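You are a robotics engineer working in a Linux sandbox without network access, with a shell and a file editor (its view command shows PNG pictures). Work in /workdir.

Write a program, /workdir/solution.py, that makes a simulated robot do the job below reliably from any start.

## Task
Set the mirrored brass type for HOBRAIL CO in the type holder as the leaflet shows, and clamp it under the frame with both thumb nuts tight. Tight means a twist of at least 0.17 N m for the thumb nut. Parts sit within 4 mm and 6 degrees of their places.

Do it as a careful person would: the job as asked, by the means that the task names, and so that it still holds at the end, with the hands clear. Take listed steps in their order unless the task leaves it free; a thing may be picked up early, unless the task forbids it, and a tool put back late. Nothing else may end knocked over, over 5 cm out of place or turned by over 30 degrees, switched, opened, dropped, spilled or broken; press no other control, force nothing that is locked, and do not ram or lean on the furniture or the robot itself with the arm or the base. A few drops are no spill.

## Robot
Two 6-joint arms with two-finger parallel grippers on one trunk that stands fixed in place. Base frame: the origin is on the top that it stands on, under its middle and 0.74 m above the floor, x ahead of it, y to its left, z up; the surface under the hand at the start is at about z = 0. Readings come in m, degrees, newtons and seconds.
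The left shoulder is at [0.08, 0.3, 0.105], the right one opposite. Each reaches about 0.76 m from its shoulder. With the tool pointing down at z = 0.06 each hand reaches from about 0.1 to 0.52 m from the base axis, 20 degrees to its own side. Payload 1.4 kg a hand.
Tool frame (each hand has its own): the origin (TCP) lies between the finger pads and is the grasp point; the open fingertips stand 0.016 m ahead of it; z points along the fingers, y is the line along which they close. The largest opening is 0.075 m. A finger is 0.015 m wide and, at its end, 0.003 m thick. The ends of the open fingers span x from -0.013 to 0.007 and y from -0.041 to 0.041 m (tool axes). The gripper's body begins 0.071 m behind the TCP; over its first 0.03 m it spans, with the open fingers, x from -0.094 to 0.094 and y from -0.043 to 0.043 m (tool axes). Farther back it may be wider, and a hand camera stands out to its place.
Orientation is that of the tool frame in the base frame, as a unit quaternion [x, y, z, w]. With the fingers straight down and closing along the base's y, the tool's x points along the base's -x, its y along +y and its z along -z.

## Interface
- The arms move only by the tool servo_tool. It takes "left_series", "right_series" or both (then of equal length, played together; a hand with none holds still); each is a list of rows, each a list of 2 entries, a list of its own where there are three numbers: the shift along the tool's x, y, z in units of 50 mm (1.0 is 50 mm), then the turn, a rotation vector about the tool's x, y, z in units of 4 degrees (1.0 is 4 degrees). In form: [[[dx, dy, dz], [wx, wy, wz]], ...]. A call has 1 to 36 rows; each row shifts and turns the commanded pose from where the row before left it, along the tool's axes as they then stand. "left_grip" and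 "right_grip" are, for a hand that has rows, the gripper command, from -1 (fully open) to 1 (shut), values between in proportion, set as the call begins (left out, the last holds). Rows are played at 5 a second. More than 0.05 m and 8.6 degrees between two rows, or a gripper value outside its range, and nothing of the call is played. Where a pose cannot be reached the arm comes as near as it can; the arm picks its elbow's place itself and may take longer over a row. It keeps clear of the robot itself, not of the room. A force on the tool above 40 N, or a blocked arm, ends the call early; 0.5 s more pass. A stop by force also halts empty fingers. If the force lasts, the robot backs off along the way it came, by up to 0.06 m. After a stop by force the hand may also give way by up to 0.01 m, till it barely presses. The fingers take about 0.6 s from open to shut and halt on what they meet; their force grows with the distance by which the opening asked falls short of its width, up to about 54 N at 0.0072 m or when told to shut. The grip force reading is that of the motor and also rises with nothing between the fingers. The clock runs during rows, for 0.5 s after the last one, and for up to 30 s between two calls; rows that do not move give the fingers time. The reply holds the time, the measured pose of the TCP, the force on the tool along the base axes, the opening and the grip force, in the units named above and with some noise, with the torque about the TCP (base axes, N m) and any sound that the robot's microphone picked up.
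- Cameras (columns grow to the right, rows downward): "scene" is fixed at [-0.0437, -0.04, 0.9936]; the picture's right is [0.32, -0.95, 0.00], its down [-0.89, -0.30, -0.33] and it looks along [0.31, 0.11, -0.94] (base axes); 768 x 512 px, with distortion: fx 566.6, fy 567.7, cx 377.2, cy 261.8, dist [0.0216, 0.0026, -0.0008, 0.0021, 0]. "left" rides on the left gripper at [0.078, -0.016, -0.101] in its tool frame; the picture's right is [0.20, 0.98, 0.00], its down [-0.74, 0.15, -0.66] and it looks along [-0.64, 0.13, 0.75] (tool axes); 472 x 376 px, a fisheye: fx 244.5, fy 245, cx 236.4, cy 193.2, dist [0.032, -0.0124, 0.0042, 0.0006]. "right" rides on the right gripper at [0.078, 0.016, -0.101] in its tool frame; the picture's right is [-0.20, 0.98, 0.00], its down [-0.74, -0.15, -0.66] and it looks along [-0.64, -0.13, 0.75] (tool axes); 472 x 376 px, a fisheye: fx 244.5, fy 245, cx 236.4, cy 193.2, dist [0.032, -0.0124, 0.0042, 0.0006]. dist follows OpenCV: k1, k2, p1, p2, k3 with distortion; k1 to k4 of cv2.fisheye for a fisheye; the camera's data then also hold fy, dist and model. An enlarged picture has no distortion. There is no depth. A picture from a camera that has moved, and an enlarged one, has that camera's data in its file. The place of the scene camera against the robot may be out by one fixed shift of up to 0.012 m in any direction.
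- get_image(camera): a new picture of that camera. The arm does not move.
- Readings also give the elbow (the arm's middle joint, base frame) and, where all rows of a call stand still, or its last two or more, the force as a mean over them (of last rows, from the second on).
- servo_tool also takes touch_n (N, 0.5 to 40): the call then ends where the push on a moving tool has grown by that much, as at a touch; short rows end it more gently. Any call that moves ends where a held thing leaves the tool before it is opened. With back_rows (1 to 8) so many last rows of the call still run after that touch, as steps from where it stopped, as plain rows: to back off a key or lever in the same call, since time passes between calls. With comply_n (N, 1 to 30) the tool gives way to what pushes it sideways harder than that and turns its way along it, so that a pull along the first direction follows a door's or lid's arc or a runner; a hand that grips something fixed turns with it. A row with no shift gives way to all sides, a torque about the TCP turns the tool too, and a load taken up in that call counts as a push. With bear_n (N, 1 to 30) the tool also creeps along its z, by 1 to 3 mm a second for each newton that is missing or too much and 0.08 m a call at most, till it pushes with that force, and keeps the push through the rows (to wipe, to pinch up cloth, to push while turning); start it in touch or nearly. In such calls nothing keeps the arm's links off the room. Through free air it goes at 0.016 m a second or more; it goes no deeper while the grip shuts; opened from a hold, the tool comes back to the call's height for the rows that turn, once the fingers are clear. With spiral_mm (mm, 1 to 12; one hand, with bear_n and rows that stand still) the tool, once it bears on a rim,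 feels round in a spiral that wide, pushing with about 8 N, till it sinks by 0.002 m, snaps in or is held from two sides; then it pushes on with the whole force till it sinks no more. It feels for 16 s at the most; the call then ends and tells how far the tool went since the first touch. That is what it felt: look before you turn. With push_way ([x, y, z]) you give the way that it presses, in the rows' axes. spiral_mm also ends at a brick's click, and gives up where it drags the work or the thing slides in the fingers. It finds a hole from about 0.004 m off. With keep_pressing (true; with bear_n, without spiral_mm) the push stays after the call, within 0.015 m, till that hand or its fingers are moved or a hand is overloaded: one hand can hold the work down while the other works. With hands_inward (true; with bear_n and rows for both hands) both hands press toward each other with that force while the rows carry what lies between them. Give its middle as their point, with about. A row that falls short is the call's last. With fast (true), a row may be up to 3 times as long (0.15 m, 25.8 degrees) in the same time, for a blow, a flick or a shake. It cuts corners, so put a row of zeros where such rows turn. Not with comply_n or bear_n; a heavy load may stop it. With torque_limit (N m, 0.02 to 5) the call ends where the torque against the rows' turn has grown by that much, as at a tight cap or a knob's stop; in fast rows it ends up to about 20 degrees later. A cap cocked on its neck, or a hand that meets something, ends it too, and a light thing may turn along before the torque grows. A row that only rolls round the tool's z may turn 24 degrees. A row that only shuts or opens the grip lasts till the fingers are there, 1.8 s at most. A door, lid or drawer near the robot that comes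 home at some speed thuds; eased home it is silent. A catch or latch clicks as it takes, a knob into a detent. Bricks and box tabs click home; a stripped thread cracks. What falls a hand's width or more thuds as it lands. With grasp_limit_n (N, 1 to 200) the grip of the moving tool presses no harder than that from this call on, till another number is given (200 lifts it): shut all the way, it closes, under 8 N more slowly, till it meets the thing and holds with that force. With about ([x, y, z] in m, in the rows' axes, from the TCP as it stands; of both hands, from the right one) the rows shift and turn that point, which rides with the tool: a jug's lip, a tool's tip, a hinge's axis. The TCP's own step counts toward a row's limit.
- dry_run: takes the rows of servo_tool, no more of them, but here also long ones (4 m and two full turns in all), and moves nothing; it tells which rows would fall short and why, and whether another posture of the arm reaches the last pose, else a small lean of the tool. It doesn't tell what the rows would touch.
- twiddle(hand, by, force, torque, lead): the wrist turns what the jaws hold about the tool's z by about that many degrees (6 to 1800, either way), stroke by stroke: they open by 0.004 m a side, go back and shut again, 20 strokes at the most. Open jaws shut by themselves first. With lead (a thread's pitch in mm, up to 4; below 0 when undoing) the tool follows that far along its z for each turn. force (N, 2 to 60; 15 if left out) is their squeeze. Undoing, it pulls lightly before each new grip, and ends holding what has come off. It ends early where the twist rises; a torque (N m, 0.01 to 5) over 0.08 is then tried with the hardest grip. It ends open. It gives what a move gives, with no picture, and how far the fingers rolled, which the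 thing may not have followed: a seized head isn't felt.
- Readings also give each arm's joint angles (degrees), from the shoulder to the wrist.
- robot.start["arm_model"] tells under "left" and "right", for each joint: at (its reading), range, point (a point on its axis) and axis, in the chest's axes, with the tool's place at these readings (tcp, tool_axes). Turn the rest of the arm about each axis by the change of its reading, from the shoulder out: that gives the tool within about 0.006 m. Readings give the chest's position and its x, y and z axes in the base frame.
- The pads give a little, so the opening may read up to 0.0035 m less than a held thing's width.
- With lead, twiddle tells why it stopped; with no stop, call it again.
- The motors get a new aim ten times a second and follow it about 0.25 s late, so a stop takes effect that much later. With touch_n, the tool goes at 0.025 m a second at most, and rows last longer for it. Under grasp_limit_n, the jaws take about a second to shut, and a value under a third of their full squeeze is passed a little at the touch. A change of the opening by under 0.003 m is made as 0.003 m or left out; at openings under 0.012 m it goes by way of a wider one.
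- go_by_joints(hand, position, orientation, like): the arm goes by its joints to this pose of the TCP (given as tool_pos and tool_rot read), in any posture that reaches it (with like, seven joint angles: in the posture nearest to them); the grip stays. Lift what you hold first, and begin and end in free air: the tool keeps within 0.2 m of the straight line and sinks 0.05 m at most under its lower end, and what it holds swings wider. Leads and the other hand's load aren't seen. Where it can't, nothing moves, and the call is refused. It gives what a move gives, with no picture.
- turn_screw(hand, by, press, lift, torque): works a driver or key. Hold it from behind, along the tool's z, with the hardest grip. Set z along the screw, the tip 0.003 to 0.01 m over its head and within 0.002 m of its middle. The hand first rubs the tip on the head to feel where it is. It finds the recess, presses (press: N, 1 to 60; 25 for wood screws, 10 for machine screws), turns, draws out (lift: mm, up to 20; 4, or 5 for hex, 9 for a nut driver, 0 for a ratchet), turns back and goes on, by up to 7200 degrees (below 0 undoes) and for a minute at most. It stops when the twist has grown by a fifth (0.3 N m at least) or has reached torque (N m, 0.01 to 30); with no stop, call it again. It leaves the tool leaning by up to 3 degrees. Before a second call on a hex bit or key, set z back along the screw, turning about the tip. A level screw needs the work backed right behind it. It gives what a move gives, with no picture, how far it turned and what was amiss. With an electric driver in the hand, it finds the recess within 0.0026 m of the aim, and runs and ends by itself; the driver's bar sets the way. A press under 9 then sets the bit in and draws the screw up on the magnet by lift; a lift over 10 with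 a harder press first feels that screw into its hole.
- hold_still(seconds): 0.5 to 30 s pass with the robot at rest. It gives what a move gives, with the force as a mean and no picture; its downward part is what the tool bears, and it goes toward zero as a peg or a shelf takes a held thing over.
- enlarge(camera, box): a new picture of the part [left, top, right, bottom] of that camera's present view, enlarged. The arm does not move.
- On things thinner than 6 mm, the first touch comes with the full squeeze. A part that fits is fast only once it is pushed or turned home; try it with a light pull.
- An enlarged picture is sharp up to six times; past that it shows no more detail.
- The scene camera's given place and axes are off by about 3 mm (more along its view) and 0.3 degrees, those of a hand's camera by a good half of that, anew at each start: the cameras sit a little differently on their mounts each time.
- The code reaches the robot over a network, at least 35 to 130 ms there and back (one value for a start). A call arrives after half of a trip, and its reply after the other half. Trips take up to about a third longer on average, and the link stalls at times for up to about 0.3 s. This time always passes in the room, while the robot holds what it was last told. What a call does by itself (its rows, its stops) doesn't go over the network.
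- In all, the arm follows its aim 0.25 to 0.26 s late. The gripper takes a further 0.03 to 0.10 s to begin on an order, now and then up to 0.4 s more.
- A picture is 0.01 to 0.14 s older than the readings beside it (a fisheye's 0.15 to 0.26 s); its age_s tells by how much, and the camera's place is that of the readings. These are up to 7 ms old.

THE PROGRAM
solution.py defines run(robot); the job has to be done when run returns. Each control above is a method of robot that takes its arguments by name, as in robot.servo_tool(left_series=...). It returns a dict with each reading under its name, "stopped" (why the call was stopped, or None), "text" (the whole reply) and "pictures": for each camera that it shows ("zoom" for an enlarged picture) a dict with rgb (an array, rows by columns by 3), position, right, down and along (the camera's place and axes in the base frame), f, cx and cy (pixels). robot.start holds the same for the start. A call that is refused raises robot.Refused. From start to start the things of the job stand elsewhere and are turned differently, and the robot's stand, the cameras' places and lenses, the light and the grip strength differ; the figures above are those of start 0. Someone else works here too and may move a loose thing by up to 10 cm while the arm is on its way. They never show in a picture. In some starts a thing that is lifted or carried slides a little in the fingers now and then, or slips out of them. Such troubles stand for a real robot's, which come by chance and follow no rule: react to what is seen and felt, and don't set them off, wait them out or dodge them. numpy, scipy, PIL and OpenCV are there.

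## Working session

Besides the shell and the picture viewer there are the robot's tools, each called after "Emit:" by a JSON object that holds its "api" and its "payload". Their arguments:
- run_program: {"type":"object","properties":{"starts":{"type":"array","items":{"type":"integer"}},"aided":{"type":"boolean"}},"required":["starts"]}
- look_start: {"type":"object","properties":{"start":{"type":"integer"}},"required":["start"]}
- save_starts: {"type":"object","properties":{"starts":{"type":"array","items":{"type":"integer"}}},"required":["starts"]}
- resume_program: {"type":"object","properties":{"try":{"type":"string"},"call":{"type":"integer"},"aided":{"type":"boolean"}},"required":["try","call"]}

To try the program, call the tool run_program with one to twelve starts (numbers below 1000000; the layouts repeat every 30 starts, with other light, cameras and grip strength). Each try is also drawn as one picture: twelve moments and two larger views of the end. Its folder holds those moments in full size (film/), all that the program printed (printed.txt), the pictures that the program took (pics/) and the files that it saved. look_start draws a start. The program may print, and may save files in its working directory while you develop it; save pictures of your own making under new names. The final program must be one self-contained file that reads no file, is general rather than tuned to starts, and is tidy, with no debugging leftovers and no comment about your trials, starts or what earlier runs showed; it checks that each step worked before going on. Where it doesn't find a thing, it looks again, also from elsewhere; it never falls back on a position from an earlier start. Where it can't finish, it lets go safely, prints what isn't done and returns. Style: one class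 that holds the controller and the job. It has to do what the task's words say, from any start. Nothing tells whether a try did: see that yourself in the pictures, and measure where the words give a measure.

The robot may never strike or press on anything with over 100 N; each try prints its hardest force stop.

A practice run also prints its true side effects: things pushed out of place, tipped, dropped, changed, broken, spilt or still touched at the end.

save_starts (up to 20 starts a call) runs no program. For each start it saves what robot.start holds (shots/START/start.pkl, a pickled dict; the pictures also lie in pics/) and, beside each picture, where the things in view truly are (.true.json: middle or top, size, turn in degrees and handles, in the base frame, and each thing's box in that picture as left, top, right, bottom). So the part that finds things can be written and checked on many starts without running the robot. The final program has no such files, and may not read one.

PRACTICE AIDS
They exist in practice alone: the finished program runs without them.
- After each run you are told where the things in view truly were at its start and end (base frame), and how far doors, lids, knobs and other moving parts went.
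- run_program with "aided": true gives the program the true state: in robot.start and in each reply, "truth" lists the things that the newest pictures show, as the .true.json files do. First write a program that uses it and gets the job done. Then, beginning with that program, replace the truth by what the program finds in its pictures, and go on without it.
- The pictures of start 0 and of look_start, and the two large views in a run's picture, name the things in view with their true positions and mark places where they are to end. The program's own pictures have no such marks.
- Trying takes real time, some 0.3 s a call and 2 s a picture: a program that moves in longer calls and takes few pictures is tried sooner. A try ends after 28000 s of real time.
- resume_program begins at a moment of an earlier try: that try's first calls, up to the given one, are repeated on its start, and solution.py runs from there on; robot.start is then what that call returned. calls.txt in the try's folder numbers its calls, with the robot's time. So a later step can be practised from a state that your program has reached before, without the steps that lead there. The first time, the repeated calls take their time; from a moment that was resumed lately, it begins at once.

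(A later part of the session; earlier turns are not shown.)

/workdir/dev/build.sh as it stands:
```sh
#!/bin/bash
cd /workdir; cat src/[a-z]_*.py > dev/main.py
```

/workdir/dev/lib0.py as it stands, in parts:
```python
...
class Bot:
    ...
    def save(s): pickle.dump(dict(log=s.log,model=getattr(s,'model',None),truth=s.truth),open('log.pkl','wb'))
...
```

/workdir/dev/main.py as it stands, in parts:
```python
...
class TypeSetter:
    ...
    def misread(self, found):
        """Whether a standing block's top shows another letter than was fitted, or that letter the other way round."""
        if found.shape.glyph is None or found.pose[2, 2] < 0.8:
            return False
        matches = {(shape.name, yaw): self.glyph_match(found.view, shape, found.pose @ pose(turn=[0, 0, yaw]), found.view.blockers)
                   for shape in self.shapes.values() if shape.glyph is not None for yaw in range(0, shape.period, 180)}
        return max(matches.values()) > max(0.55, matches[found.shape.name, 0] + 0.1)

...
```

```bash
cd /workdir; sed -i 's/matches\[found.shape.name, 0\] + 0.1)/matches[found.shape.name, 0] + 0.06)/' src/*.py; dev/build.sh; sed -i 's/t0>40/t0>30/' dev/t_read2.py
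python3 dev/t_read2.py loose > /tmp/a.txt 2>&1 & python3 dev/t_read2.py line > /tmp/b.txt 2>&1; wait; cat /tmp/a.txt; echo; cat /tmp/b.txt; sed -n '/def clues/,/def nearer_first/p' dev/main.py
```

```text
('A', 'right') {'PASS': 17}
('B', 'B', 180) {'caught': 27}
('B', 'H', 0) {'low': 20, 'PASS': 5, 'caught': 2}
('B', 'R', 0) {'caught': 20, 'low': 5, 'PASS': 2}
('B', 'R', 180) {'caught': 22, 'low': 5}
('B', 'right') {'PASS': 27}
('C', 'C', 180) {'caught': 9}
('C', 'O', 0) {'caught': 3, 'PASS': 6}
('C', 'right') {'PASS': 9}
('H', 'B', 0) {'caught': 10, 'low': 4}
('H', 'right') {'PASS': 14}
('I', 'right') {'PASS': 13}
('L', 'right') {'PASS': 16}
('O', 'C', 0) {'caught': 23}
('O', 'right') {'PASS': 23}
('R', 'B', 0) {'caught': 32}
('R', 'R', 180) {'low': 32}
('R', 'right') {'PASS': 32}

('A', 0) {'PASS': 15}
('B', 0) {'PASS': 15}
('B', 180) {'PASS': 7, 'caught': 8}
('C', 0) {'PASS': 13}
('C', 180) {'caught': 13}
('H', 0) {'PASS': 15}
('I', 0) {'PASS': 14, 'low': 1}
('L', 0) {'PASS': 15}
('O', 0) {'PASS': 28}
('R', 0) {'PASS': 15}
    def clues(self):
        """Yields places worth a close look, each with whether a part may lie askew there."""
        unseen, tried = self.tiles(30, 110), []
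        traces = [part.trace for part in self.loose() if part.pose is None and part.trace is not None]
        perches = [carry(part.pose, [x, 0, 0]) for part in (self.frame, self.holder) for x in (-90, 0, 90)
                   if traces and part.seat is None and part.pose is not None]
        perches.sort(key=lambda place: np.linalg.norm(place - traces[0]))

        def fresh(views, manner):
            finds = [found for view in views for found in self.spot(*view, manner)]
            places = [(found.merit < 0.68, carry(found.pose, found.shape.corners).mean(0)) for found in finds]
            for _, place in sorted(places, key=lambda entry: (entry[0], entry[1][1])):
                known = [carry(part.pose, part.shape.corners).mean(0) for part in self.loose() if part.pose is not None]
                if all(np.linalg.norm((place - other)[:2]) > 22 for other in known + tried):
                    tried.append(place)
                    yield place, False

        yield from [(trace, False) for trace in traces]
        for attempt in range(3):
            shown = self.unveil(unseen + [0, 0, 12])
            views = [(self.shoot("scene", centre + box_corners((-115, -115, 0), (115, 115, 20))), centre, 108)
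                     for centre in self.tiles(200, 110) if (abs(unseen[shown] - centre).max(1) < 100).any()]
            yield from fresh(views, "upright")
            if sum(part.pose is None for part in self.loose()) < 3:
                yield from fresh(views, "flat")
            if attempt == 0:
                yield from [(place, True) for place in traces + perches]
            unseen = unseen[~shown]
            if not len(unseen):
                break
        yield from [(place, True) for place in perches + sorted(self.tiles(130, 110), key=lambda centre: centre[1])]

    @staticmethod
    def nearer_first(point):
```

```bash
cd /workdir; cp dev/main.py dev/final_v2.py; cp dev/main.py solution.py; python3 -c "import solution" && echo ok; ls runs | grep -E 'start23[0-9]$'
```

```text
ok
```

Emit:
{"api": "run_program", "payload": {"starts": [202,230,231,232,233,234,235,236,237,238,239]}}

```text
start 202: the program ran to its end; ended at 3351 s after 1608 calls; force stops 0; side effects: none; picture: runs/080_start202/film.png
truly, at the start (base frame, m): type holder middle [0.275, 0.09, 0.03], turned -90.0 degrees; letter h block middle [0.307, -0.286, 0.024], turned -43.0 degrees; letter o block middle [0.291, 0.441, 0.024], turned 151.0 degrees; letter b block middle [0.347, -0.161, 0.024], turned 3.0 degrees; letter r block middle [0.349, 0.402, 0.024], turned 37.0 degrees; letter a block middle [0.245, 0.337, 0.024], turned -15.0 degrees; letter i block middle [0.33, 0.061, 0.024], turned -110.0 degrees; letter l block middle [0.367, -0.081, 0.024], turned 150.0 degrees; spacer block middle [0.154, 0.301, 0.007], turned -21.0 degrees; letter c block middle [0.286, -0.229, 0.024], turned -7.0 degrees; letter o block middle [0.442, 0.222, 0.024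], turned -153.0 degrees; clamp frame middle [0.38, 0.09, 0.024], turned -90.0 degrees; thumb nut middle [0.409, 0.272, 0.02], turned -124.0 degrees; thumb nut middle [0.431, 0.056, 0.02], turned 8.0 degrees; type board middle [0.345, 0.09, 0.01], turned -90.0 degrees; blue t-shirt middle [0.282, -0.519, 0.032], its own corners (two of the hem, then the upper outer ends) [[0.361, -0.515, 0.001], [0.289, -0.523, 0.001], [0.233, -0.421, 0.001], [0.337, -0.596, 0.001]], the middle of its top edge [0.198, -0.497, 0.005], 20% lying open
truly, at the end (base frame, m): type holder middle [0.275, 0.09, 0.03], turned -90.0 degrees; letter h block middle [0.275, 0.012, 0.036], turned 90.0 degrees; letter o block middle [0.291, 0.441, 0.024], turned 151.0 degrees; letter b block middle [0.275, 0.049, 0.036], turned -90.0 degrees; letter r block middle [0.275, 0.065, 0.036], turned -90.0 degrees; letter a block middle [0.275, 0.085, 0.036], turned -92.0 degrees; letter i block middle [0.275, 0.104, 0.036], turned -89.0 degrees; letter l block middle [0.275, 0.129, 0.036], turned -89.0 degrees; spacer block middle [0.127, 0.258, 0.007], turned -69.0 degrees; letter c block middle [0.286, -0.229, 0.024], turned -7.0 degrees; letter o block middle [0.275, 0.031, 0.036], turned 90.0 degrees; clamp frame middle [0.389, 0.089, 0.024], turned -90.0 degrees; thumb nut middle [0.221, 0.472, 0.02], turned 147.0 degrees; thumb nut middle [0.325, 0.322, 0.02], turned 8.0 degrees; blue t-shirt middle [0.282, -0.519, 0.032], its own corners (two of the hem, then the upper outer ends) [[0.361, -0.515, 0.001], [0.289, -0.523, 0.001], [0.233, -0.421, 0.001], [0.337, -0.596, 0.001]], the middle of its top edge [0.198, -0.497, 0.005], 20% lying open
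Not done: spacer, letter C, letter O, frame, right nut, left nut

start 230: the program ran to its end; ended at 1680 s after 909 calls; force stops 0; side effects: none; picture: runs/080_start230/film.png
truly, at the start (base frame, m): type holder middle [0.275, 0.09, 0.03], turned -90.0 degrees; letter h block middle [0.319, -0.182, 0.024], turned -27.0 degrees; letter o block middle [0.259, 0.462, 0.024], turned 131.0 degrees; letter b block middle [0.422, -0.171, 0.024], turned -42.0 degrees; letter r block middle [0.476, 0.347, 0.024], turned -103.0 degrees; letter a block middle [0.146, 0.305, 0.011], turned -106.0 degrees; letter i block middle [0.309, -0.062, 0.024], turned -100.0 degrees; letter l block middle [0.465, -0.107, 0.024], turned 23.0 degrees; spacer block middle [0.24, 0.331, 0.024], turned 135.0 degrees; letter c block middle [0.252, -0.197, 0.024], turned 18.0 degrees; letter o block middle [0.448, 0.131, 0.024], turned -150.0 degrees; clamp frame middle [0.38, 0.09, 0.024], turned -90.0 degrees; thumb nut middle [0.455, 0.237, 0.02], turned -137.0 degrees; thumb nut middle [0.44, -0.048, 0.02], turned -176.0 degrees; type board middle [0.345, 0.09, 0.01], turned -90.0 degrees; blue t-shirt middle [0.282, -0.519, 0.032], its own corners (two of the hem, then the upper outer ends) [[0.361, -0.515, 0.001], [0.289, -0.523, 0.001], [0.233, -0.421, 0.001], [0.337, -0.596, 0.001]], the middle of its top edge [0.198, -0.497, 0.005], 20% lying open
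truly, at the end (base frame, m): type holder middle [0.275, 0.09, 0.03], turned -89.0 degrees; letter h block middle [0.276, 0.012, 0.036], turned 91.0 degrees; letter o block middle [0.274, 0.166, 0.036], turned -90.0 degrees; letter b block middle [0.275, 0.049, 0.036], turned -89.0 degrees; letter r block middle [0.275, 0.065, 0.036], turned -89.0 degrees; letter a block middle [0.275, 0.085, 0.036], turned -89.0 degrees; letter i block middle [0.275, 0.102, 0.036], turned -89.0 degrees; letter l block middle [0.275, 0.115, 0.036], turned -89.0 degrees; spacer block middle [0.274, 0.129, 0.036], turned 91.0 degrees; letter c block middle [0.274, 0.145, 0.036], turned -89.0 degrees; letter o block middle [0.275, 0.031, 0.036], turned 91.0 degrees; clamp frame middle [0.275, 0.089, 0.038], turned -90.0 degrees; thumb nut middle [0.274, 0.204, 0.049], turned 145.0 degrees; thumb nut middle [0.276, -0.025, 0.049], turned 142.0 degrees; blue t-shirt middle [0.282, -0.519, 0.032], its own corners (two of the hem, then the upper outer ends) [[0.361, -0.515, 0.001], [0.289, -0.523, 0.001], [0.233, -0.421, 0.001], [0.337, -0.596, 0.001]], the middle of its top edge [0.198, -0.497, 0.005], 20% lying open
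The type is set and clamped.

start 231: the program ran to its end; ended at 1466 s after 807 calls; force stops 0; side effects: none; picture: runs/080_start231/film.png
truly, at the start (base frame, m): type holder middle [0.215, -0.018, 0.03], turned 108.0 degrees; letter h block middle [0.223, -0.199, 0.024], turned 31.0 degrees; letter o block middle [0.247, 0.516, 0.024], turned -50.0 degrees; letter b block middle [0.347, -0.145, 0.024], turned 147.0 degrees; letter r block middle [0.428, 0.408, 0.024], turned 63.0 degrees; letter a block middle [0.24, 0.33, 0.024], turned -90.0 degrees; letter i block middle [0.404, 0.137, 0.024], turned 60.0 degrees; letter l block middle [0.414, 0.097, 0.024], turned -91.0 degrees; spacer block middle [0.184, 0.359, 0.024], turned -91.0 degrees; letter c block middle [0.245, -0.247, 0.024], turned 66.0 degrees; letter o block middle [0.337, 0.334, 0.024], turned 2.0 degrees; clamp frame middle [0.33, 0.14, 0.024], turned -90.0 degrees; thumb nut middle [0.437, 0.23, 0.02], turned 164.0 degrees; thumb nut middle [0.411, 0.001, 0.02], turned -149.0 degrees; type board middle [0.295, 0.14, 0.01], turned -90.0 degrees; type leaflet middle [0.565, 0.14, 0.133], turned -90.0 degrees
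truly, at the end (base frame, m): type holder middle [0.215, -0.018, 0.03], turned 109.0 degrees; letter h block middle [0.24, -0.092, 0.036], turned 109.0 degrees; letter o block middle [0.191, 0.053, 0.036], turned 109.0 degrees; letter b block middle [0.228, -0.057, 0.036], turned -71.0 degrees; letter r block middle [0.223, -0.041, 0.036], turned -71.0 degrees; letter a block middle [0.217, -0.023, 0.036], turned -71.0 degrees; letter i block middle [0.212, -0.007, 0.036], turned 109.0 degrees; letter l block middle [0.207, 0.005, 0.036], turned -71.0 degrees; spacer block middle [0.203, 0.018, 0.036], turned 109.0 degrees; letter c block middle [0.198, 0.034, 0.036], turned -71.0 degrees; letter o block middle [0.234, -0.074, 0.036], turned -71.0 degrees; clamp frame middle [0.216, -0.019, 0.038], turned -71.0 degrees; thumb nut middle [0.179, 0.09, 0.049], turned -159.0 degrees; thumb nut middle [0.252, -0.127, 0.049], turned 156.0 degrees; blue t-shirt middle [0.232, -0.469, 0.032], its own corners (two of the hem, then the upper outer ends) [[0.311, -0.465, 0.001], [0.239, -0.473, 0.001], [0.183, -0.371, 0.001], [0.287, -0.546, 0.001]], the middle of its top edge [0.148, -0.447, 0.005], 20% lying open
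The type is set and clamped.

start 232: the program ran to its end; ended at 1581 s after 953 calls; force stops 0; side effects: none; picture: runs/080_start232/film.png
truly, at the start (base frame, m): type holder middle [0.275, 0.09, 0.03], turned -90.0 degrees; letter h block middle [0.307, -0.286, 0.024], turned -43.0 degrees; letter o block middle [0.291, 0.441, 0.024], turned 151.0 degrees; letter b block middle [0.347, -0.161, 0.024], turned 3.0 degrees; letter r block middle [0.349, 0.402, 0.024], turned 37.0 degrees; letter a block middle [0.245, 0.337, 0.024], turned -15.0 degrees; letter i block middle [0.33, 0.061, 0.024], turned -110.0 degrees; letter l block middle [0.367, -0.081, 0.024], turned 150.0 degrees; spacer block middle [0.154, 0.301, 0.007], turned -21.0 degrees; letter c block middle [0.286, -0.229, 0.024], turned -7.0 degrees; letter o block middle [0.442, 0.222, 0.024], turned -153.0 degrees; clamp frame middle [0.38, 0.09, 0.024], turned -90.0 degrees; thumb nut middle [0.409, 0.272, 0.02], turned -124.0 degrees; thumb nut middle [0.431, 0.056, 0.02], turned 8.0 degrees; type board middle [0.345, 0.09, 0.01], turned -90.0 degrees; blue t-shirt middle [0.282, -0.519, 0.032], its own corners (two of the hem, then the upper outer ends) [[0.361, -0.515, 0.001], [0.289, -0.523, 0.001], [0.233, -0.421, 0.001], [0.337, -0.596, 0.001]], the middle of its top edge [0.198, -0.497, 0.005], 20% lying open
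truly, at the end (base frame, m): type holder middle [0.274, 0.089, 0.03], turned -90.0 degrees; letter h block middle [0.274, 0.011, 0.036], turned 90.0 degrees; letter o block middle [0.274, 0.165, 0.036], turned 90.0 degrees; letter b block middle [0.274, 0.049, 0.036], turned -90.0 degrees; letter r block middle [0.274, 0.065, 0.036], turned -90.0 degrees; letter a block middle [0.274, 0.084, 0.036], turned -90.0 degrees; letter i block middle [0.274, 0.101, 0.036], turned 90.0 degrees; letter l block middle [0.274, 0.114, 0.036], turned -90.0 degrees; spacer block middle [0.274, 0.128, 0.036], turned -90.0 degrees; letter c block middle [0.274, 0.144, 0.036], turned -90.0 degrees; letter o block middle [0.274, 0.031, 0.036], turned 90.0 degrees; clamp frame middle [0.273, 0.088, 0.038], turned -90.0 degrees; thumb nut middle [0.274, 0.204, 0.049], turned -43.0 degrees; thumb nut middle [0.275, -0.026, 0.049], turned 73.0 degrees; blue t-shirt middle [0.282, -0.519, 0.032], its own corners (two of the hem, then the upper outer ends) [[0.361, -0.515, 0.001], [0.289, -0.523, 0.001], [0.233, -0.421, 0.001], [0.337, -0.596, 0.001]], the middle of its top edge [0.198, -0.497, 0.005], 20% lying open
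The type is set and clamped.

start 233: the program ran to its end; ended at 1716 s after 1045 calls; force stops 0; side effects: none; picture: runs/080_start233/film.png
truly, at the start (base frame, m): type holder middle [0.174, 0.052, 0.03], turned 57.0 degrees; letter h block middle [0.222, -0.305, 0.024], turned 2.0 degrees; letter o block middle [0.275, 0.464, 0.024], turned -26.0 degrees; letter b block middle [0.331, -0.229, 0.024], turned 121.0 degrees; letter r block middle [0.437, 0.346, 0.024], turned -16.0 degrees; letter a block middle [0.143, 0.331, 0.024], turned 22.0 degrees; letter i block middle [0.393, -0.125, 0.024], turned -127.0 degrees; letter l block middle [0.354, -0.116, 0.024], turned 146.0 degrees; spacer block middle [0.189, 0.333, 0.024], turned -148.0 degrees; letter c block middle [0.263, -0.208, 0.024], turned 119.0 degrees; letter o block middle [0.376, 0.07, 0.024], turned -179.0 degrees; clamp frame middle [0.327, 0.087, 0.024], turned -90.0 degrees; thumb nut middle [0.26, 0.234, 0.02], turned 95.0 degrees; thumb nut middle [0.416, -0.075, 0.02], turned 92.0 degrees; type board middle [0.292, 0.087, 0.01], turned -90.0 degrees; type leaflet middle [0.572, 0.067, 0.133], turned -90.0 degrees
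truly, at the end (base frame, m): type holder middle [0.173, 0.051, 0.03], turned 57.0 degrees; letter h block middle [0.13, -0.014, 0.036], turned -124.0 degrees; letter o block middle [0.214, 0.114, 0.036], turned -124.0 degrees; letter b block middle [0.15, 0.018, 0.036], turned -124.0 degrees; letter r block middle [0.159, 0.031, 0.036], turned -124.0 degrees; letter a block middle [0.17, 0.047, 0.036], turned -124.0 degrees; letter i block middle [0.179, 0.061, 0.036], turned -124.0 degrees; letter l block middle [0.187, 0.072, 0.036], turned -124.0 degrees; spacer block middle [0.194, 0.084, 0.036], turned -124.0 degrees; letter c block middle [0.203, 0.097, 0.036], turned -124.0 degrees; letter o block middle [0.14, 0.003, 0.036], turned 56.0 degrees; clamp frame middle [0.173, 0.051, 0.038], turned -123.0 degrees; thumb nut middle [0.236, 0.147, 0.049], turned -82.0 degrees; thumb nut middle [0.109, -0.044, 0.049], turned -2.0 degrees; blue t-shirt middle [0.232, -0.519, 0.032], its own corners (two of the hem, then the upper outer ends) [[0.311, -0.515, 0.001], [0.239, -0.523, 0.001], [0.183, -0.421, 0.001], [0.287, -0.596, 0.001]], the middle of its top edge [0.148, -0.497, 0.005], 20% lying open
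The type is set and clamped.

start 234: the program ran to its end; ended at 1659 s after 887 calls; force stops 0; side effects: none; picture: runs/080_start234/film.png
truly, at the start (base frame, m): type holder middle [0.212, 0.059, 0.03], turned -100.0 degrees; letter h block middle [0.189, -0.167, 0.024], turned 6.0 degrees; letter o block middle [0.208, 0.437, 0.024], turned 132.0 degrees; letter b block middle [0.487, -0.164, 0.024], turned 45.0 degrees; letter r block middle [0.389, 0.436, 0.024], turned -139.0 degrees; letter a block middle [0.22, 0.293, 0.024], turned 124.0 degrees; letter i block middle [0.477, -0.048, 0.024], turned -33.0 degrees; letter l block middle [0.326, -0.088, 0.024], turned -94.0 degrees; spacer block middle [0.29, 0.335, 0.024], turned -90.0 degrees; letter c block middle [0.235, -0.23, 0.024], turned 27.0 degrees; letter o block middle [0.398, 0.247, 0.024], turned 27.0 degrees; clamp frame middle [0.38, 0.09, 0.024], turned -90.0 degrees; thumb nut middle [0.349, 0.272, 0.02], turned 159.0 degrees; thumb nut middle [0.461, 0.108, 0.02], turned -99.0 degrees; type board middle [0.345, 0.09, 0.01], turned -90.0 degrees; blue t-shirt middle [0.282, -0.519, 0.032], its own corners (two of the hem, then the upper outer ends) [[0.361, -0.515, 0.001], [0.289, -0.523, 0.001], [0.233, -0.421, 0.001], [0.337, -0.596, 0.001]], the middle of its top edge [0.198, -0.497, 0.005], 20% lying open
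truly, at the end (base frame, m): type holder middle [0.211, 0.059, 0.03], turned -99.0 degrees; letter h block middle [0.199, -0.018, 0.036], turned 81.0 degrees; letter o block middle [0.224, 0.134, 0.036], turned -99.0 degrees; letter b block middle [0.205, 0.019, 0.036], turned -99.0 degrees; letter r block middle [0.207, 0.035, 0.036], turned -99.0 degrees; letter a block middle [0.211, 0.054, 0.036], turned -99.0 degrees; letter i block middle [0.213, 0.07, 0.036], turned 81.0 degrees; letter l block middle [0.216, 0.083, 0.036], turned -99.0 degrees; spacer block middle [0.218, 0.097, 0.036], turned 81.0 degrees; letter c block middle [0.22, 0.113, 0.036], turned -99.0 degrees; letter o block middle [0.202, 0.001, 0.036], turned -99.0 degrees; clamp frame middle [0.211, 0.058, 0.038], turned -99.0 degrees; thumb nut middle [0.23, 0.172, 0.049], turned 47.0 degrees; thumb nut middle [0.192, -0.055, 0.049], turned 140.0 degrees; blue t-shirt middle [0.282, -0.519, 0.032], its own corners (two of the hem, then the upper outer ends) [[0.361, -0.515, 0.001], [0.289, -0.523, 0.001], [0.233, -0.421, 0.001], [0.337, -0.596, 0.001]], the middle of its top edge [0.198, -0.497, 0.005], 20% lying open
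The type is set and clamped.

start 235: the program ran to its end; ended at 1547 s after 849 calls; force stops 0; side effects: none; picture: runs/080_start235/film.png
truly, at the start (base frame, m): type holder middle [0.211, 0.092, 0.03], turned -94.0 degrees; letter h block middle [0.295, -0.194, 0.024], turned 56.0 degrees; letter o block middle [0.289, 0.52, 0.024], turned 124.0 degrees; letter b block middle [0.354, -0.204, 0.024], turned -148.0 degrees; letter r block middle [0.419, 0.408, 0.024], turned 78.0 degrees; letter a block middle [0.265, 0.338, 0.024], turned -30.0 degrees; letter i block middle [0.295, 0.143, 0.024], turned 160.0 degrees; letter l block middle [0.296, 0.249, 0.024], turned -69.0 degrees; spacer block middle [0.243, 0.38, 0.024], turned -67.0 degrees; letter c block middle [0.333, -0.135, 0.024], turned 91.0 degrees; letter o block middle [0.446, 0.273, 0.024], turned 71.0 degrees; clamp frame middle [0.38, 0.14, 0.024], turned -90.0 degrees; thumb nut middle [0.483, 0.138, 0.02], turned -107.0 degrees; thumb nut middle [0.468, -0.012, 0.02], turned -120.0 degrees; type board middle [0.345, 0.14, 0.01], turned -90.0 degrees; blue t-shirt middle [0.282, -0.469, 0.032], its own corners (two of the hem, then the upper outer ends) [[0.361, -0.465, 0.001], [0.289, -0.473, 0.001], [0.233, -0.371, 0.001], [0.337, -0.546, 0.001]], the middle of its top edge [0.198, -0.447, 0.005], 20% lying open
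truly, at the end (base frame, m): type holder middle [0.21, 0.091, 0.03], turned -94.0 degrees; letter h block middle [0.204, 0.014, 0.036], turned 86.0 degrees; letter o block middle [0.216, 0.167, 0.036], turned 86.0 degrees; letter b block middle [0.207, 0.051, 0.036], turned -94.0 degrees; letter r block middle [0.208, 0.067, 0.036], turned -94.0 degrees; letter a block middle [0.21, 0.086, 0.036], turned -94.0 degrees; letter i block middle [0.211, 0.103, 0.036], turned 86.0 degrees; letter l block middle [0.212, 0.116, 0.036], turned -94.0 degrees; spacer block middle [0.213, 0.13, 0.036], turned 86.0 degrees; letter c block middle [0.214, 0.146, 0.036], turned -94.0 degrees; letter o block middle [0.206, 0.033, 0.036], turned 86.0 degrees; clamp frame middle [0.211, 0.092, 0.038], turned -94.0 degrees; thumb nut middle [0.218, 0.206, 0.049], turned -33.0 degrees; thumb nut middle [0.202, -0.023, 0.049], turned -157.0 degrees; blue t-shirt middle [0.282, -0.469, 0.032], its own corners (two of the hem, then the upper outer ends) [[0.361, -0.465, 0.001], [0.289, -0.473, 0.001], [0.233, -0.371, 0.001], [0.337, -0.546, 0.001]], the middle of its top edge [0.198, -0.447, 0.005], 20% lying open
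The type is set and clamped.

start 236: the program ran to its end; ended at 1478 s after 808 calls; force stops 0; side effects: none; picture: runs/080_start236/film.png
truly, at the start (base frame, m): type holder middle [0.238, 0.107, 0.03], turned -60.0 degrees; letter h block middle [0.199, -0.204, 0.024], turned 122.0 degrees; letter o block middle [0.324, 0.444, 0.024], turned 168.0 degrees; letter b block middle [0.471, -0.191, 0.024], turned -33.0 degrees; letter r block middle [0.448, 0.37, 0.024], turned 55.0 degrees; letter a block middle [0.206, 0.282, 0.024], turned 61.0 degrees; letter i block middle [0.435, -0.11, 0.024], turned -18.0 degrees; letter l block middle [0.432, -0.062, 0.024], turned -174.0 degrees; spacer block middle [0.288, 0.316, 0.024], turned -94.0 degrees; letter c block middle [0.257, -0.3, 0.024], turned -103.0 degrees; letter o block middle [0.492, 0.143, 0.024], turned -22.0 degrees; clamp frame middle [0.38, 0.09, 0.024], turned -90.0 degrees; thumb nut middle [0.455, 0.189, 0.02], turned 59.0 degrees; thumb nut middle [0.487, -0.049, 0.02], turned -29.0 degrees; type board middle [0.345, 0.09, 0.01], turned -90.0 degrees; blue t-shirt middle [0.282, -0.519, 0.032], its own corners (two of the hem, then the upper outer ends) [[0.361, -0.515, 0.001], [0.289, -0.523, 0.001], [0.233, -0.421, 0.001], [0.337, -0.596, 0.001]], the middle of its top edge [0.198, -0.497, 0.005], 20% lying open
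truly, at the end (base frame, m): type holder middle [0.251, 0.105, 0.03], turned -68.0 degrees; letter h block middle [0.28, 0.033, 0.036], turned 112.0 degrees; letter o block middle [0.223, 0.176, 0.036], turned 112.0 degrees; letter b block middle [0.266, 0.068, 0.036], turned -68.0 degrees; letter r block middle [0.26, 0.083, 0.036], turned -68.0 degrees; letter a block middle [0.252, 0.101, 0.036], turned -68.0 degrees; letter i block middle [0.246, 0.117, 0.036], turned 112.0 degrees; letter l block middle [0.241, 0.129, 0.036], turned -68.0 degrees; spacer block middle [0.236, 0.142, 0.036], turned 112.0 degrees; letter c block middle [0.23, 0.157, 0.036], turned -68.0 degrees; letter o block middle [0.272, 0.051, 0.036], turned -68.0 degrees; clamp frame middle [0.251, 0.105, 0.038], turned -68.0 degrees; thumb nut middle [0.208, 0.212, 0.049], turned -13.0 degrees; thumb nut middle [0.293, -0.001, 0.049], turned 149.0 degrees; blue t-shirt middle [0.282, -0.519, 0.032], its own corners (two of the hem, then the upper outer ends) [[0.361, -0.515, 0.001], [0.289, -0.523, 0.001], [0.233, -0.421, 0.001], [0.337, -0.596, 0.001]], the middle of its top edge [0.198, -0.497, 0.005], 20% lying open
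The type is set and clamped.

start 237: the program ran to its end; ended at 1451 s after 821 calls; force stops 0; side effects: none; picture: runs/080_start237/film.png
truly, at the start (base frame, m): type holder middle [0.262, -0.059, 0.03], turned -89.0 degrees; letter h block middle [0.298, -0.419, 0.024], turned -68.0 degrees; letter o block middle [0.254, 0.246, 0.024], turned 26.0 degrees; letter b block middle [0.363, -0.295, 0.024], turned 14.0 degrees; letter r block middle [0.37, 0.167, 0.024], turned -1.0 degrees; letter a block middle [0.189, 0.137, 0.024], turned -12.0 degrees; letter i block middle [0.448, -0.114, 0.024], turned -107.0 degrees; letter l block middle [0.427, -0.222, 0.024], turned 99.0 degrees; spacer block middle [0.244, 0.181, 0.024], turned 173.0 degrees; letter c block middle [0.222, -0.412, 0.024], turned 67.0 degrees; letter o block middle [0.44, 0.082, 0.024], turned 176.0 degrees; clamp frame middle [0.367, -0.057, 0.024], turned -89.0 degrees; thumb nut middle [0.467, 0.037, 0.02], turned -59.0 degrees; thumb nut middle [0.439, -0.077, 0.02], turned 20.0 degrees; type board middle [0.332, -0.057, 0.01], turned -89.0 degrees; type leaflet middle [0.615, -0.06, 0.133], turned -90.0 degrees
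truly, at the end (base frame, m): type holder middle [0.262, -0.06, 0.03], turned -89.0 degrees; letter h block middle [0.263, -0.138, 0.036], turned 91.0 degrees; letter o block middle [0.261, 0.015, 0.036], turned -89.0 degrees; letter b block middle [0.262, -0.101, 0.036], turned -89.0 degrees; letter r block middle [0.263, -0.084, 0.036], turned -89.0 degrees; letter a block middle [0.262, -0.065, 0.036], turned -89.0 degrees; letter i block middle [0.262, -0.048, 0.036], turned -89.0 degrees; letter l block middle [0.262, -0.035, 0.036], turned -89.0 degrees; spacer block middle [0.262, -0.021, 0.036], turned 91.0 degrees; letter c block middle [0.261, -0.005, 0.036], turned -89.0 degrees; letter o block middle [0.263, -0.118, 0.036], turned 91.0 degrees; clamp frame middle [0.262, -0.06, 0.038], turned -90.0 degrees; thumb nut middle [0.261, 0.055, 0.049], turned -123.0 degrees; thumb nut middle [0.264, -0.175, 0.049], turned -46.0 degrees; blue t-shirt middle [0.282, -0.669, 0.032], its own corners (two of the hem, then the upper outer ends) [[0.361, -0.665, 0.001], [0.289, -0.673, 0.001], [0.233, -0.571, 0.001], [0.337, -0.746, 0.001]], the middle of its top edge [0.198, -0.647, 0.005], 20% lying open
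The type is set and clamped.

start 238: the program ran to its end; ended at 1559 s after 843 calls; force stops 0; side effects: none; picture: runs/080_start238/film.png
truly, at the start (base frame, m): type holder middle [0.218, 0.047, 0.03], turned -93.0 degrees; letter h block middle [0.304, -0.179, 0.024], turned 46.0 degrees; letter o block middle [0.211, 0.427, 0.024], turned -124.0 degrees; letter b block middle [0.344, -0.224, 0.024], turned -160.0 degrees; letter r block middle [0.453, 0.375, 0.024], turned -166.0 degrees; letter a block middle [0.288, 0.304, 0.024], turned -173.0 degrees; letter i block middle [0.338, -0.094, 0.024], turned 153.0 degrees; letter l block middle [0.454, 0.056, 0.024], turned -13.0 degrees; spacer block middle [0.221, 0.295, 0.024], turned 30.0 degrees; letter c block middle [0.243, -0.272, 0.024], turned -159.0 degrees; letter o block middle [0.441, 0.149, 0.024], turned 107.0 degrees; clamp frame middle [0.38, 0.09, 0.024], turned -90.0 degrees; thumb nut middle [0.316, 0.118, 0.02], turned 96.0 degrees; thumb nut middle [0.323, -0.008, 0.02], turned -178.0 degrees; type board middle [0.345, 0.09, 0.01], turned -90.0 degrees; blue t-shirt middle [0.282, -0.519, 0.032], its own corners (two of the hem, then the upper outer ends) [[0.361, -0.515, 0.001], [0.289, -0.523, 0.001], [0.233, -0.421, 0.001], [0.337, -0.596, 0.001]], the middle of its top edge [0.198, -0.497, 0.005], 20% lying open
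truly, at the end (base frame, m): type holder middle [0.216, 0.046, 0.03], turned -93.0 degrees; letter o block middle [0.219, 0.121, 0.036], turned 87.0 degrees; letter b block middle [0.214, 0.006, 0.036], turned -93.0 degrees; letter r block middle [0.215, 0.022, 0.036], turned -93.0 degrees; letter a block middle [0.216, 0.042, 0.036], turned -93.0 degrees; letter i block middle [0.216, 0.058, 0.036], turned -93.0 degrees; letter l block middle [0.217, 0.072, 0.036], turned -93.0 degrees; spacer block middle [0.218, 0.085, 0.036], turned -93.0 degrees; letter c block middle [0.218, 0.101, 0.036], turned -93.0 degrees; letter o block middle [0.213, -0.012, 0.036], turned 87.0 degrees; clamp frame middle [0.216, 0.046, 0.038], turned -93.0 degrees; thumb nut middle [0.222, 0.161, 0.049], turned -172.0 degrees; blue t-shirt middle [0.282, -0.519, 0.032], its own corners (two of the hem, then the upper outer ends) [[0.361, -0.515, 0.001], [0.289, -0.523, 0.001], [0.233, -0.421, 0.001], [0.337, -0.596, 0.001]], the middle of its top edge [0.198, -0.497, 0.005], 20% lying open
The type is set and clamped.

start 239: the program ran to its end; ended at 1706 s after 1006 calls; force stops 0; side effects: none; picture: runs/080_start239/film.png
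truly, at the start (base frame, m): type holder middle [0.211, 0.017, 0.03], turned 77.0 degrees; letter h block middle [0.216, -0.221, 0.024], turned -114.0 degrees; letter o block middle [0.307, 0.496, 0.024], turned 127.0 degrees; letter b block middle [0.341, -0.218, 0.024], turned -56.0 degrees; letter r block middle [0.417, 0.474, 0.024], turned 80.0 degrees; letter a block middle [0.199, 0.351, 0.024], turned 7.0 degrees; letter i block middle [0.295, 0.022, 0.024], turned 171.0 degrees; letter l block middle [0.43, 0.113, 0.024], turned 167.0 degrees; spacer block middle [0.29, 0.35, 0.024], turned -143.0 degrees; letter c block middle [0.319, -0.127, 0.024], turned 158.0 degrees; letter o block middle [0.366, 0.299, 0.024], turned 3.0 degrees; clamp frame middle [0.38, 0.14, 0.024], turned -90.0 degrees; thumb nut middle [0.314, 0.213, 0.02], turned 44.0 degrees; thumb nut middle [0.448, 0.01, 0.02], turned 166.0 degrees; type board middle [0.345, 0.14, 0.01], turned -90.0 degrees; blue t-shirt middle [0.282, -0.469, 0.032], its own corners (two of the hem, then the upper outer ends) [[0.361, -0.465, 0.001], [0.289, -0.473, 0.001], [0.233, -0.371, 0.001], [0.337, -0.546, 0.001]], the middle of its top edge [0.198, -0.447, 0.005], 20% lying open
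truly, at the end (base frame, m): type holder middle [0.21, 0.016, 0.03], turned 77.0 degrees; letter h block middle [0.193, -0.059, 0.036], turned -103.0 degrees; letter o block middle [0.228, 0.09, 0.036], turned 77.0 degrees; letter b block middle [0.201, -0.023, 0.036], turned -103.0 degrees; letter r block middle [0.205, -0.007, 0.036], turned -103.0 degrees; letter a block middle [0.209, 0.011, 0.036], turned -103.0 degrees; letter i block middle [0.213, 0.028, 0.036], turned -103.0 degrees; letter l block middle [0.216, 0.041, 0.036], turned -103.0 degrees; spacer block middle [0.219, 0.054, 0.036], turned 77.0 degrees; letter c block middle [0.223, 0.07, 0.036], turned -103.0 degrees; letter o block middle [0.197, -0.04, 0.036], turned -103.0 degrees; clamp frame middle [0.21, 0.016, 0.038], turned -103.0 degrees; thumb nut middle [0.236, 0.128, 0.049], turned -155.0 degrees; thumb nut middle [0.184, -0.095, 0.049], turned -52.0 degrees; blue t-shirt middle [0.282, -0.469, 0.032], its own corners (two of the hem, then the upper outer ends) [[0.361, -0.465, 0.001], [0.289, -0.473, 0.001], [0.233, -0.371, 0.001], [0.337, -0.546, 0.001]], the middle of its top edge [0.198, -0.447, 0.005], 20% lying open
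The type is set and clamped.
```

```bash
cd /workdir; cmp solution.py dev/final_v2.py && echo same; python3 - <<'E'
import glob,os
from PIL import Image, ImageDraw
fs=sorted(glob.glob('runs/080_start238/pics/*.png'),key=lambda f:int(os.path.basename(f).split('_')[0]))
sel=fs[-72::2]
W=Image.new('RGB',(9*215,4*215))
for i,f in enumerate(sel):
    im=Image.open(f).convert('RGB'); im.thumbnail((215,215)); p=((i%9)*215,(i//9)*215); W.paste(im,p); ImageDraw.Draw(W).text((p[0]+3,p[1]+3),os.path.basename(f)[:-4],fill='yellow')
W.save('dev/chk238.png')
E
grep twiddle runs/080_start238/calls.txt; grep -nE "open\(|pickle|truth|TODO|start [0-9]" solution.py
```

```text
same
751 1271.5 s twiddle
757 1289.5 s twiddle
836 1535.0 s twiddle
840 1550.9 s twiddle
```

View /workdir/runs/080_start238/film.png

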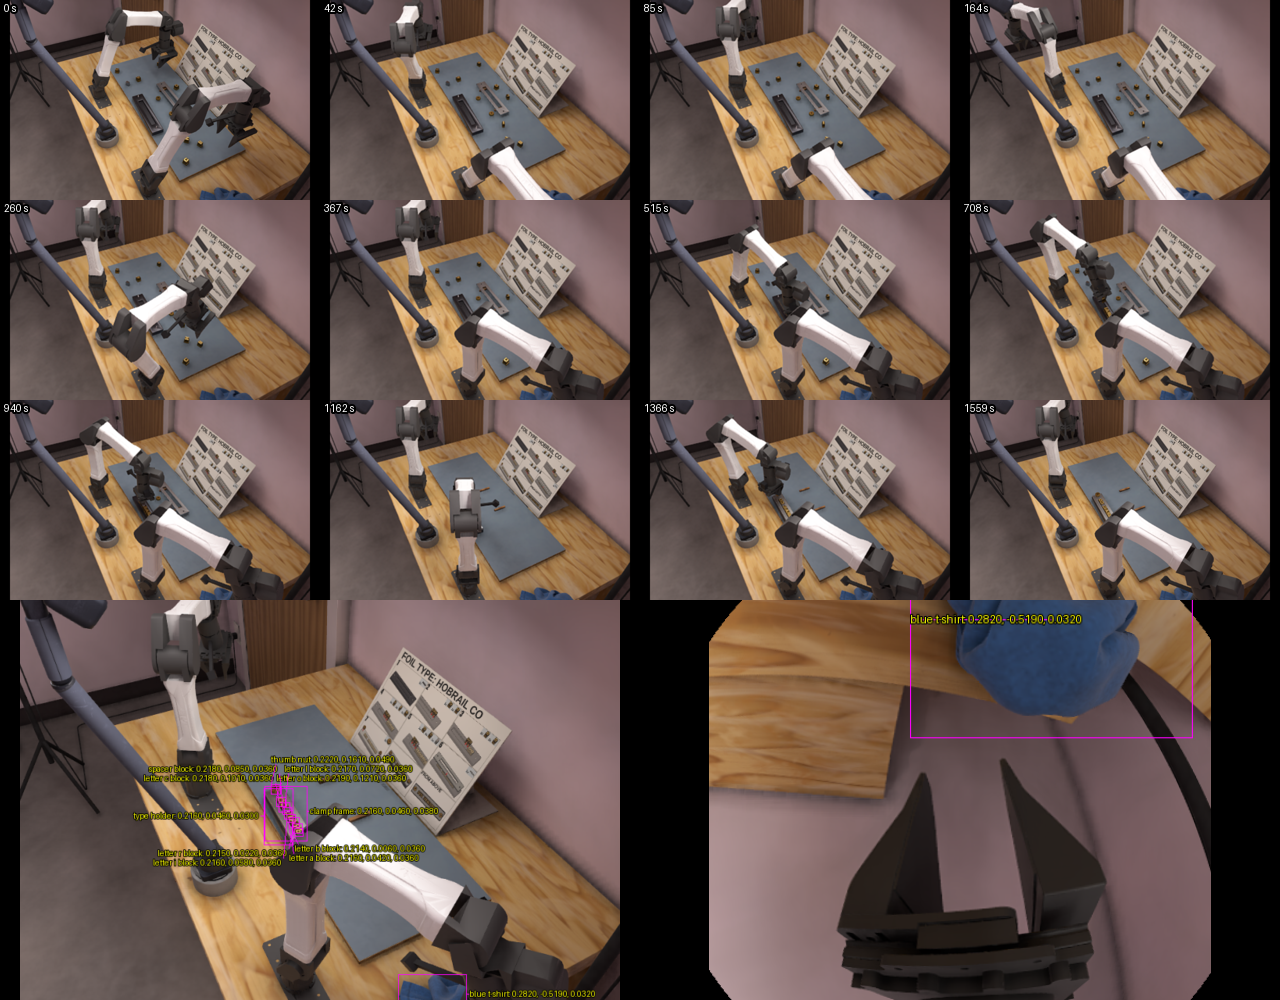

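View /workdir/dev/chk238.png

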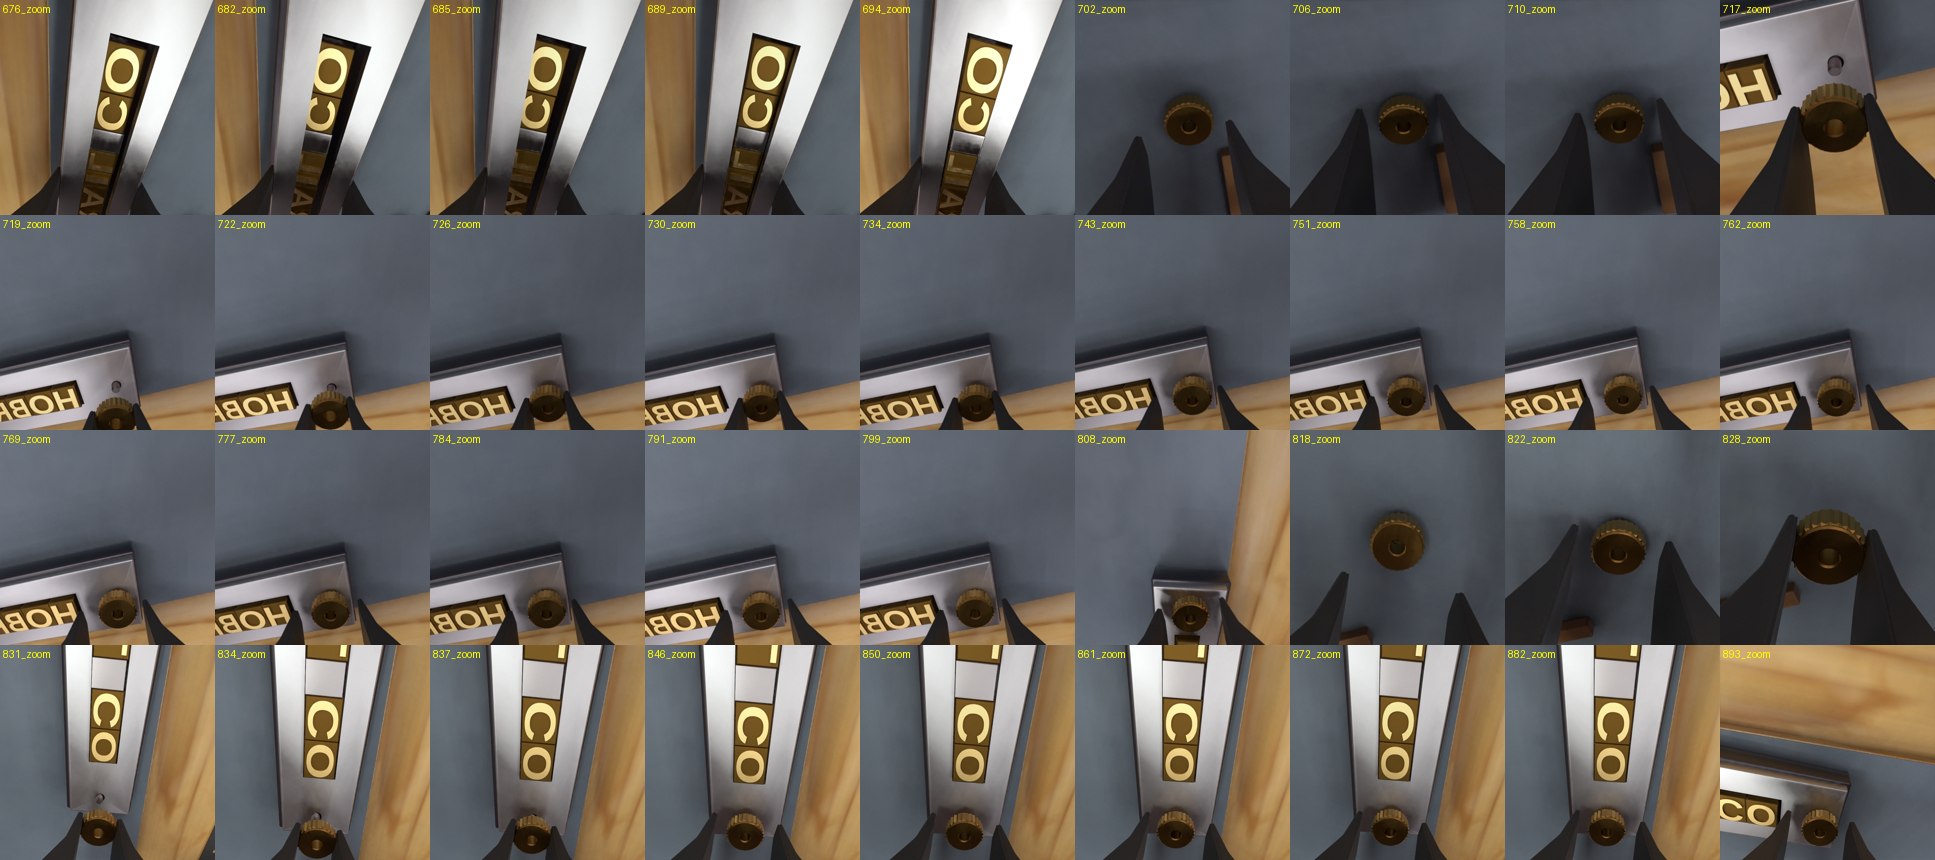

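View /workdir/runs/080_start202/film.png

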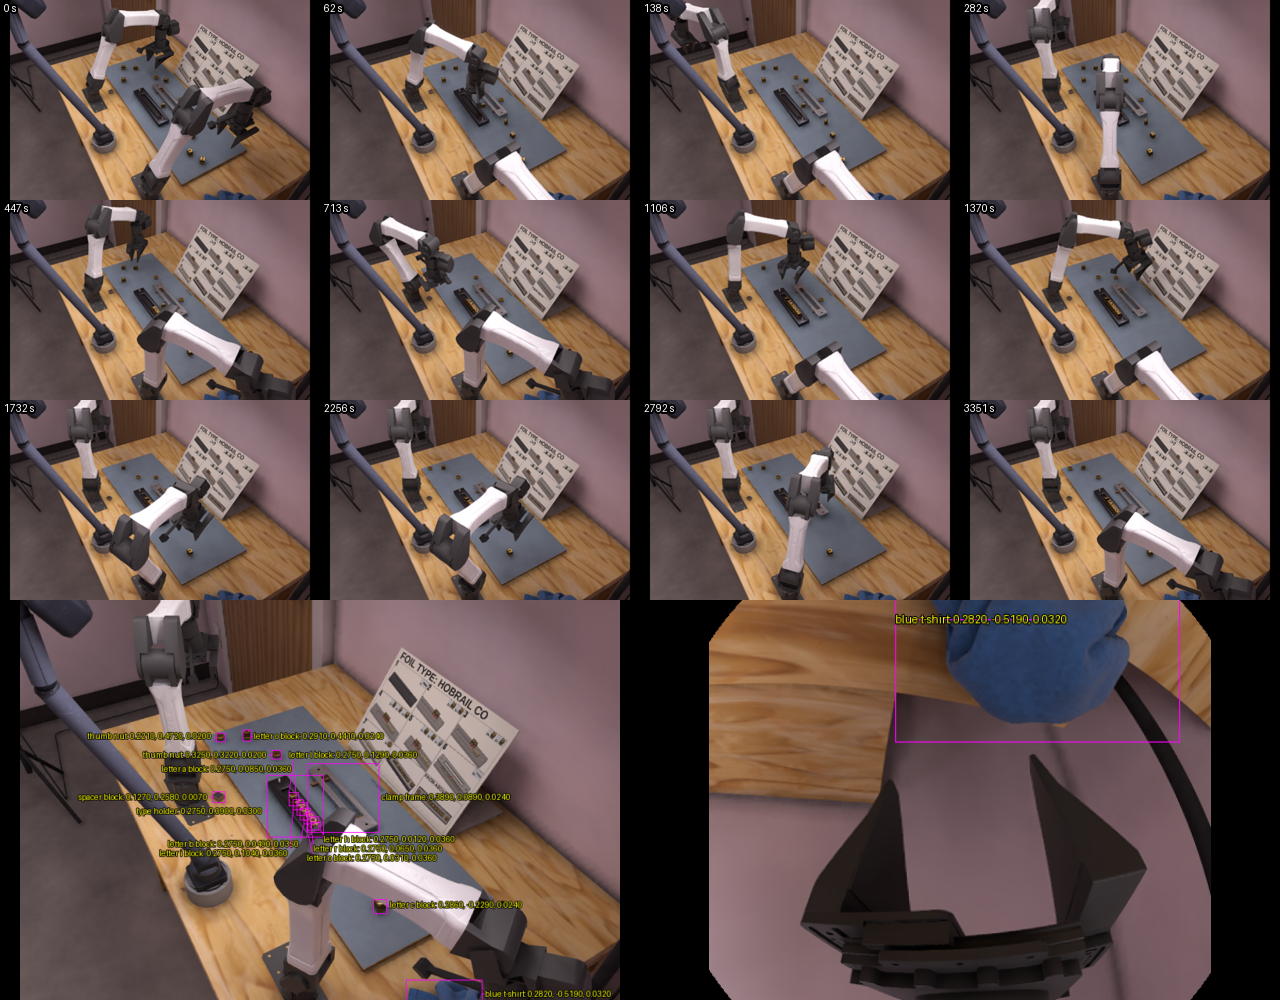

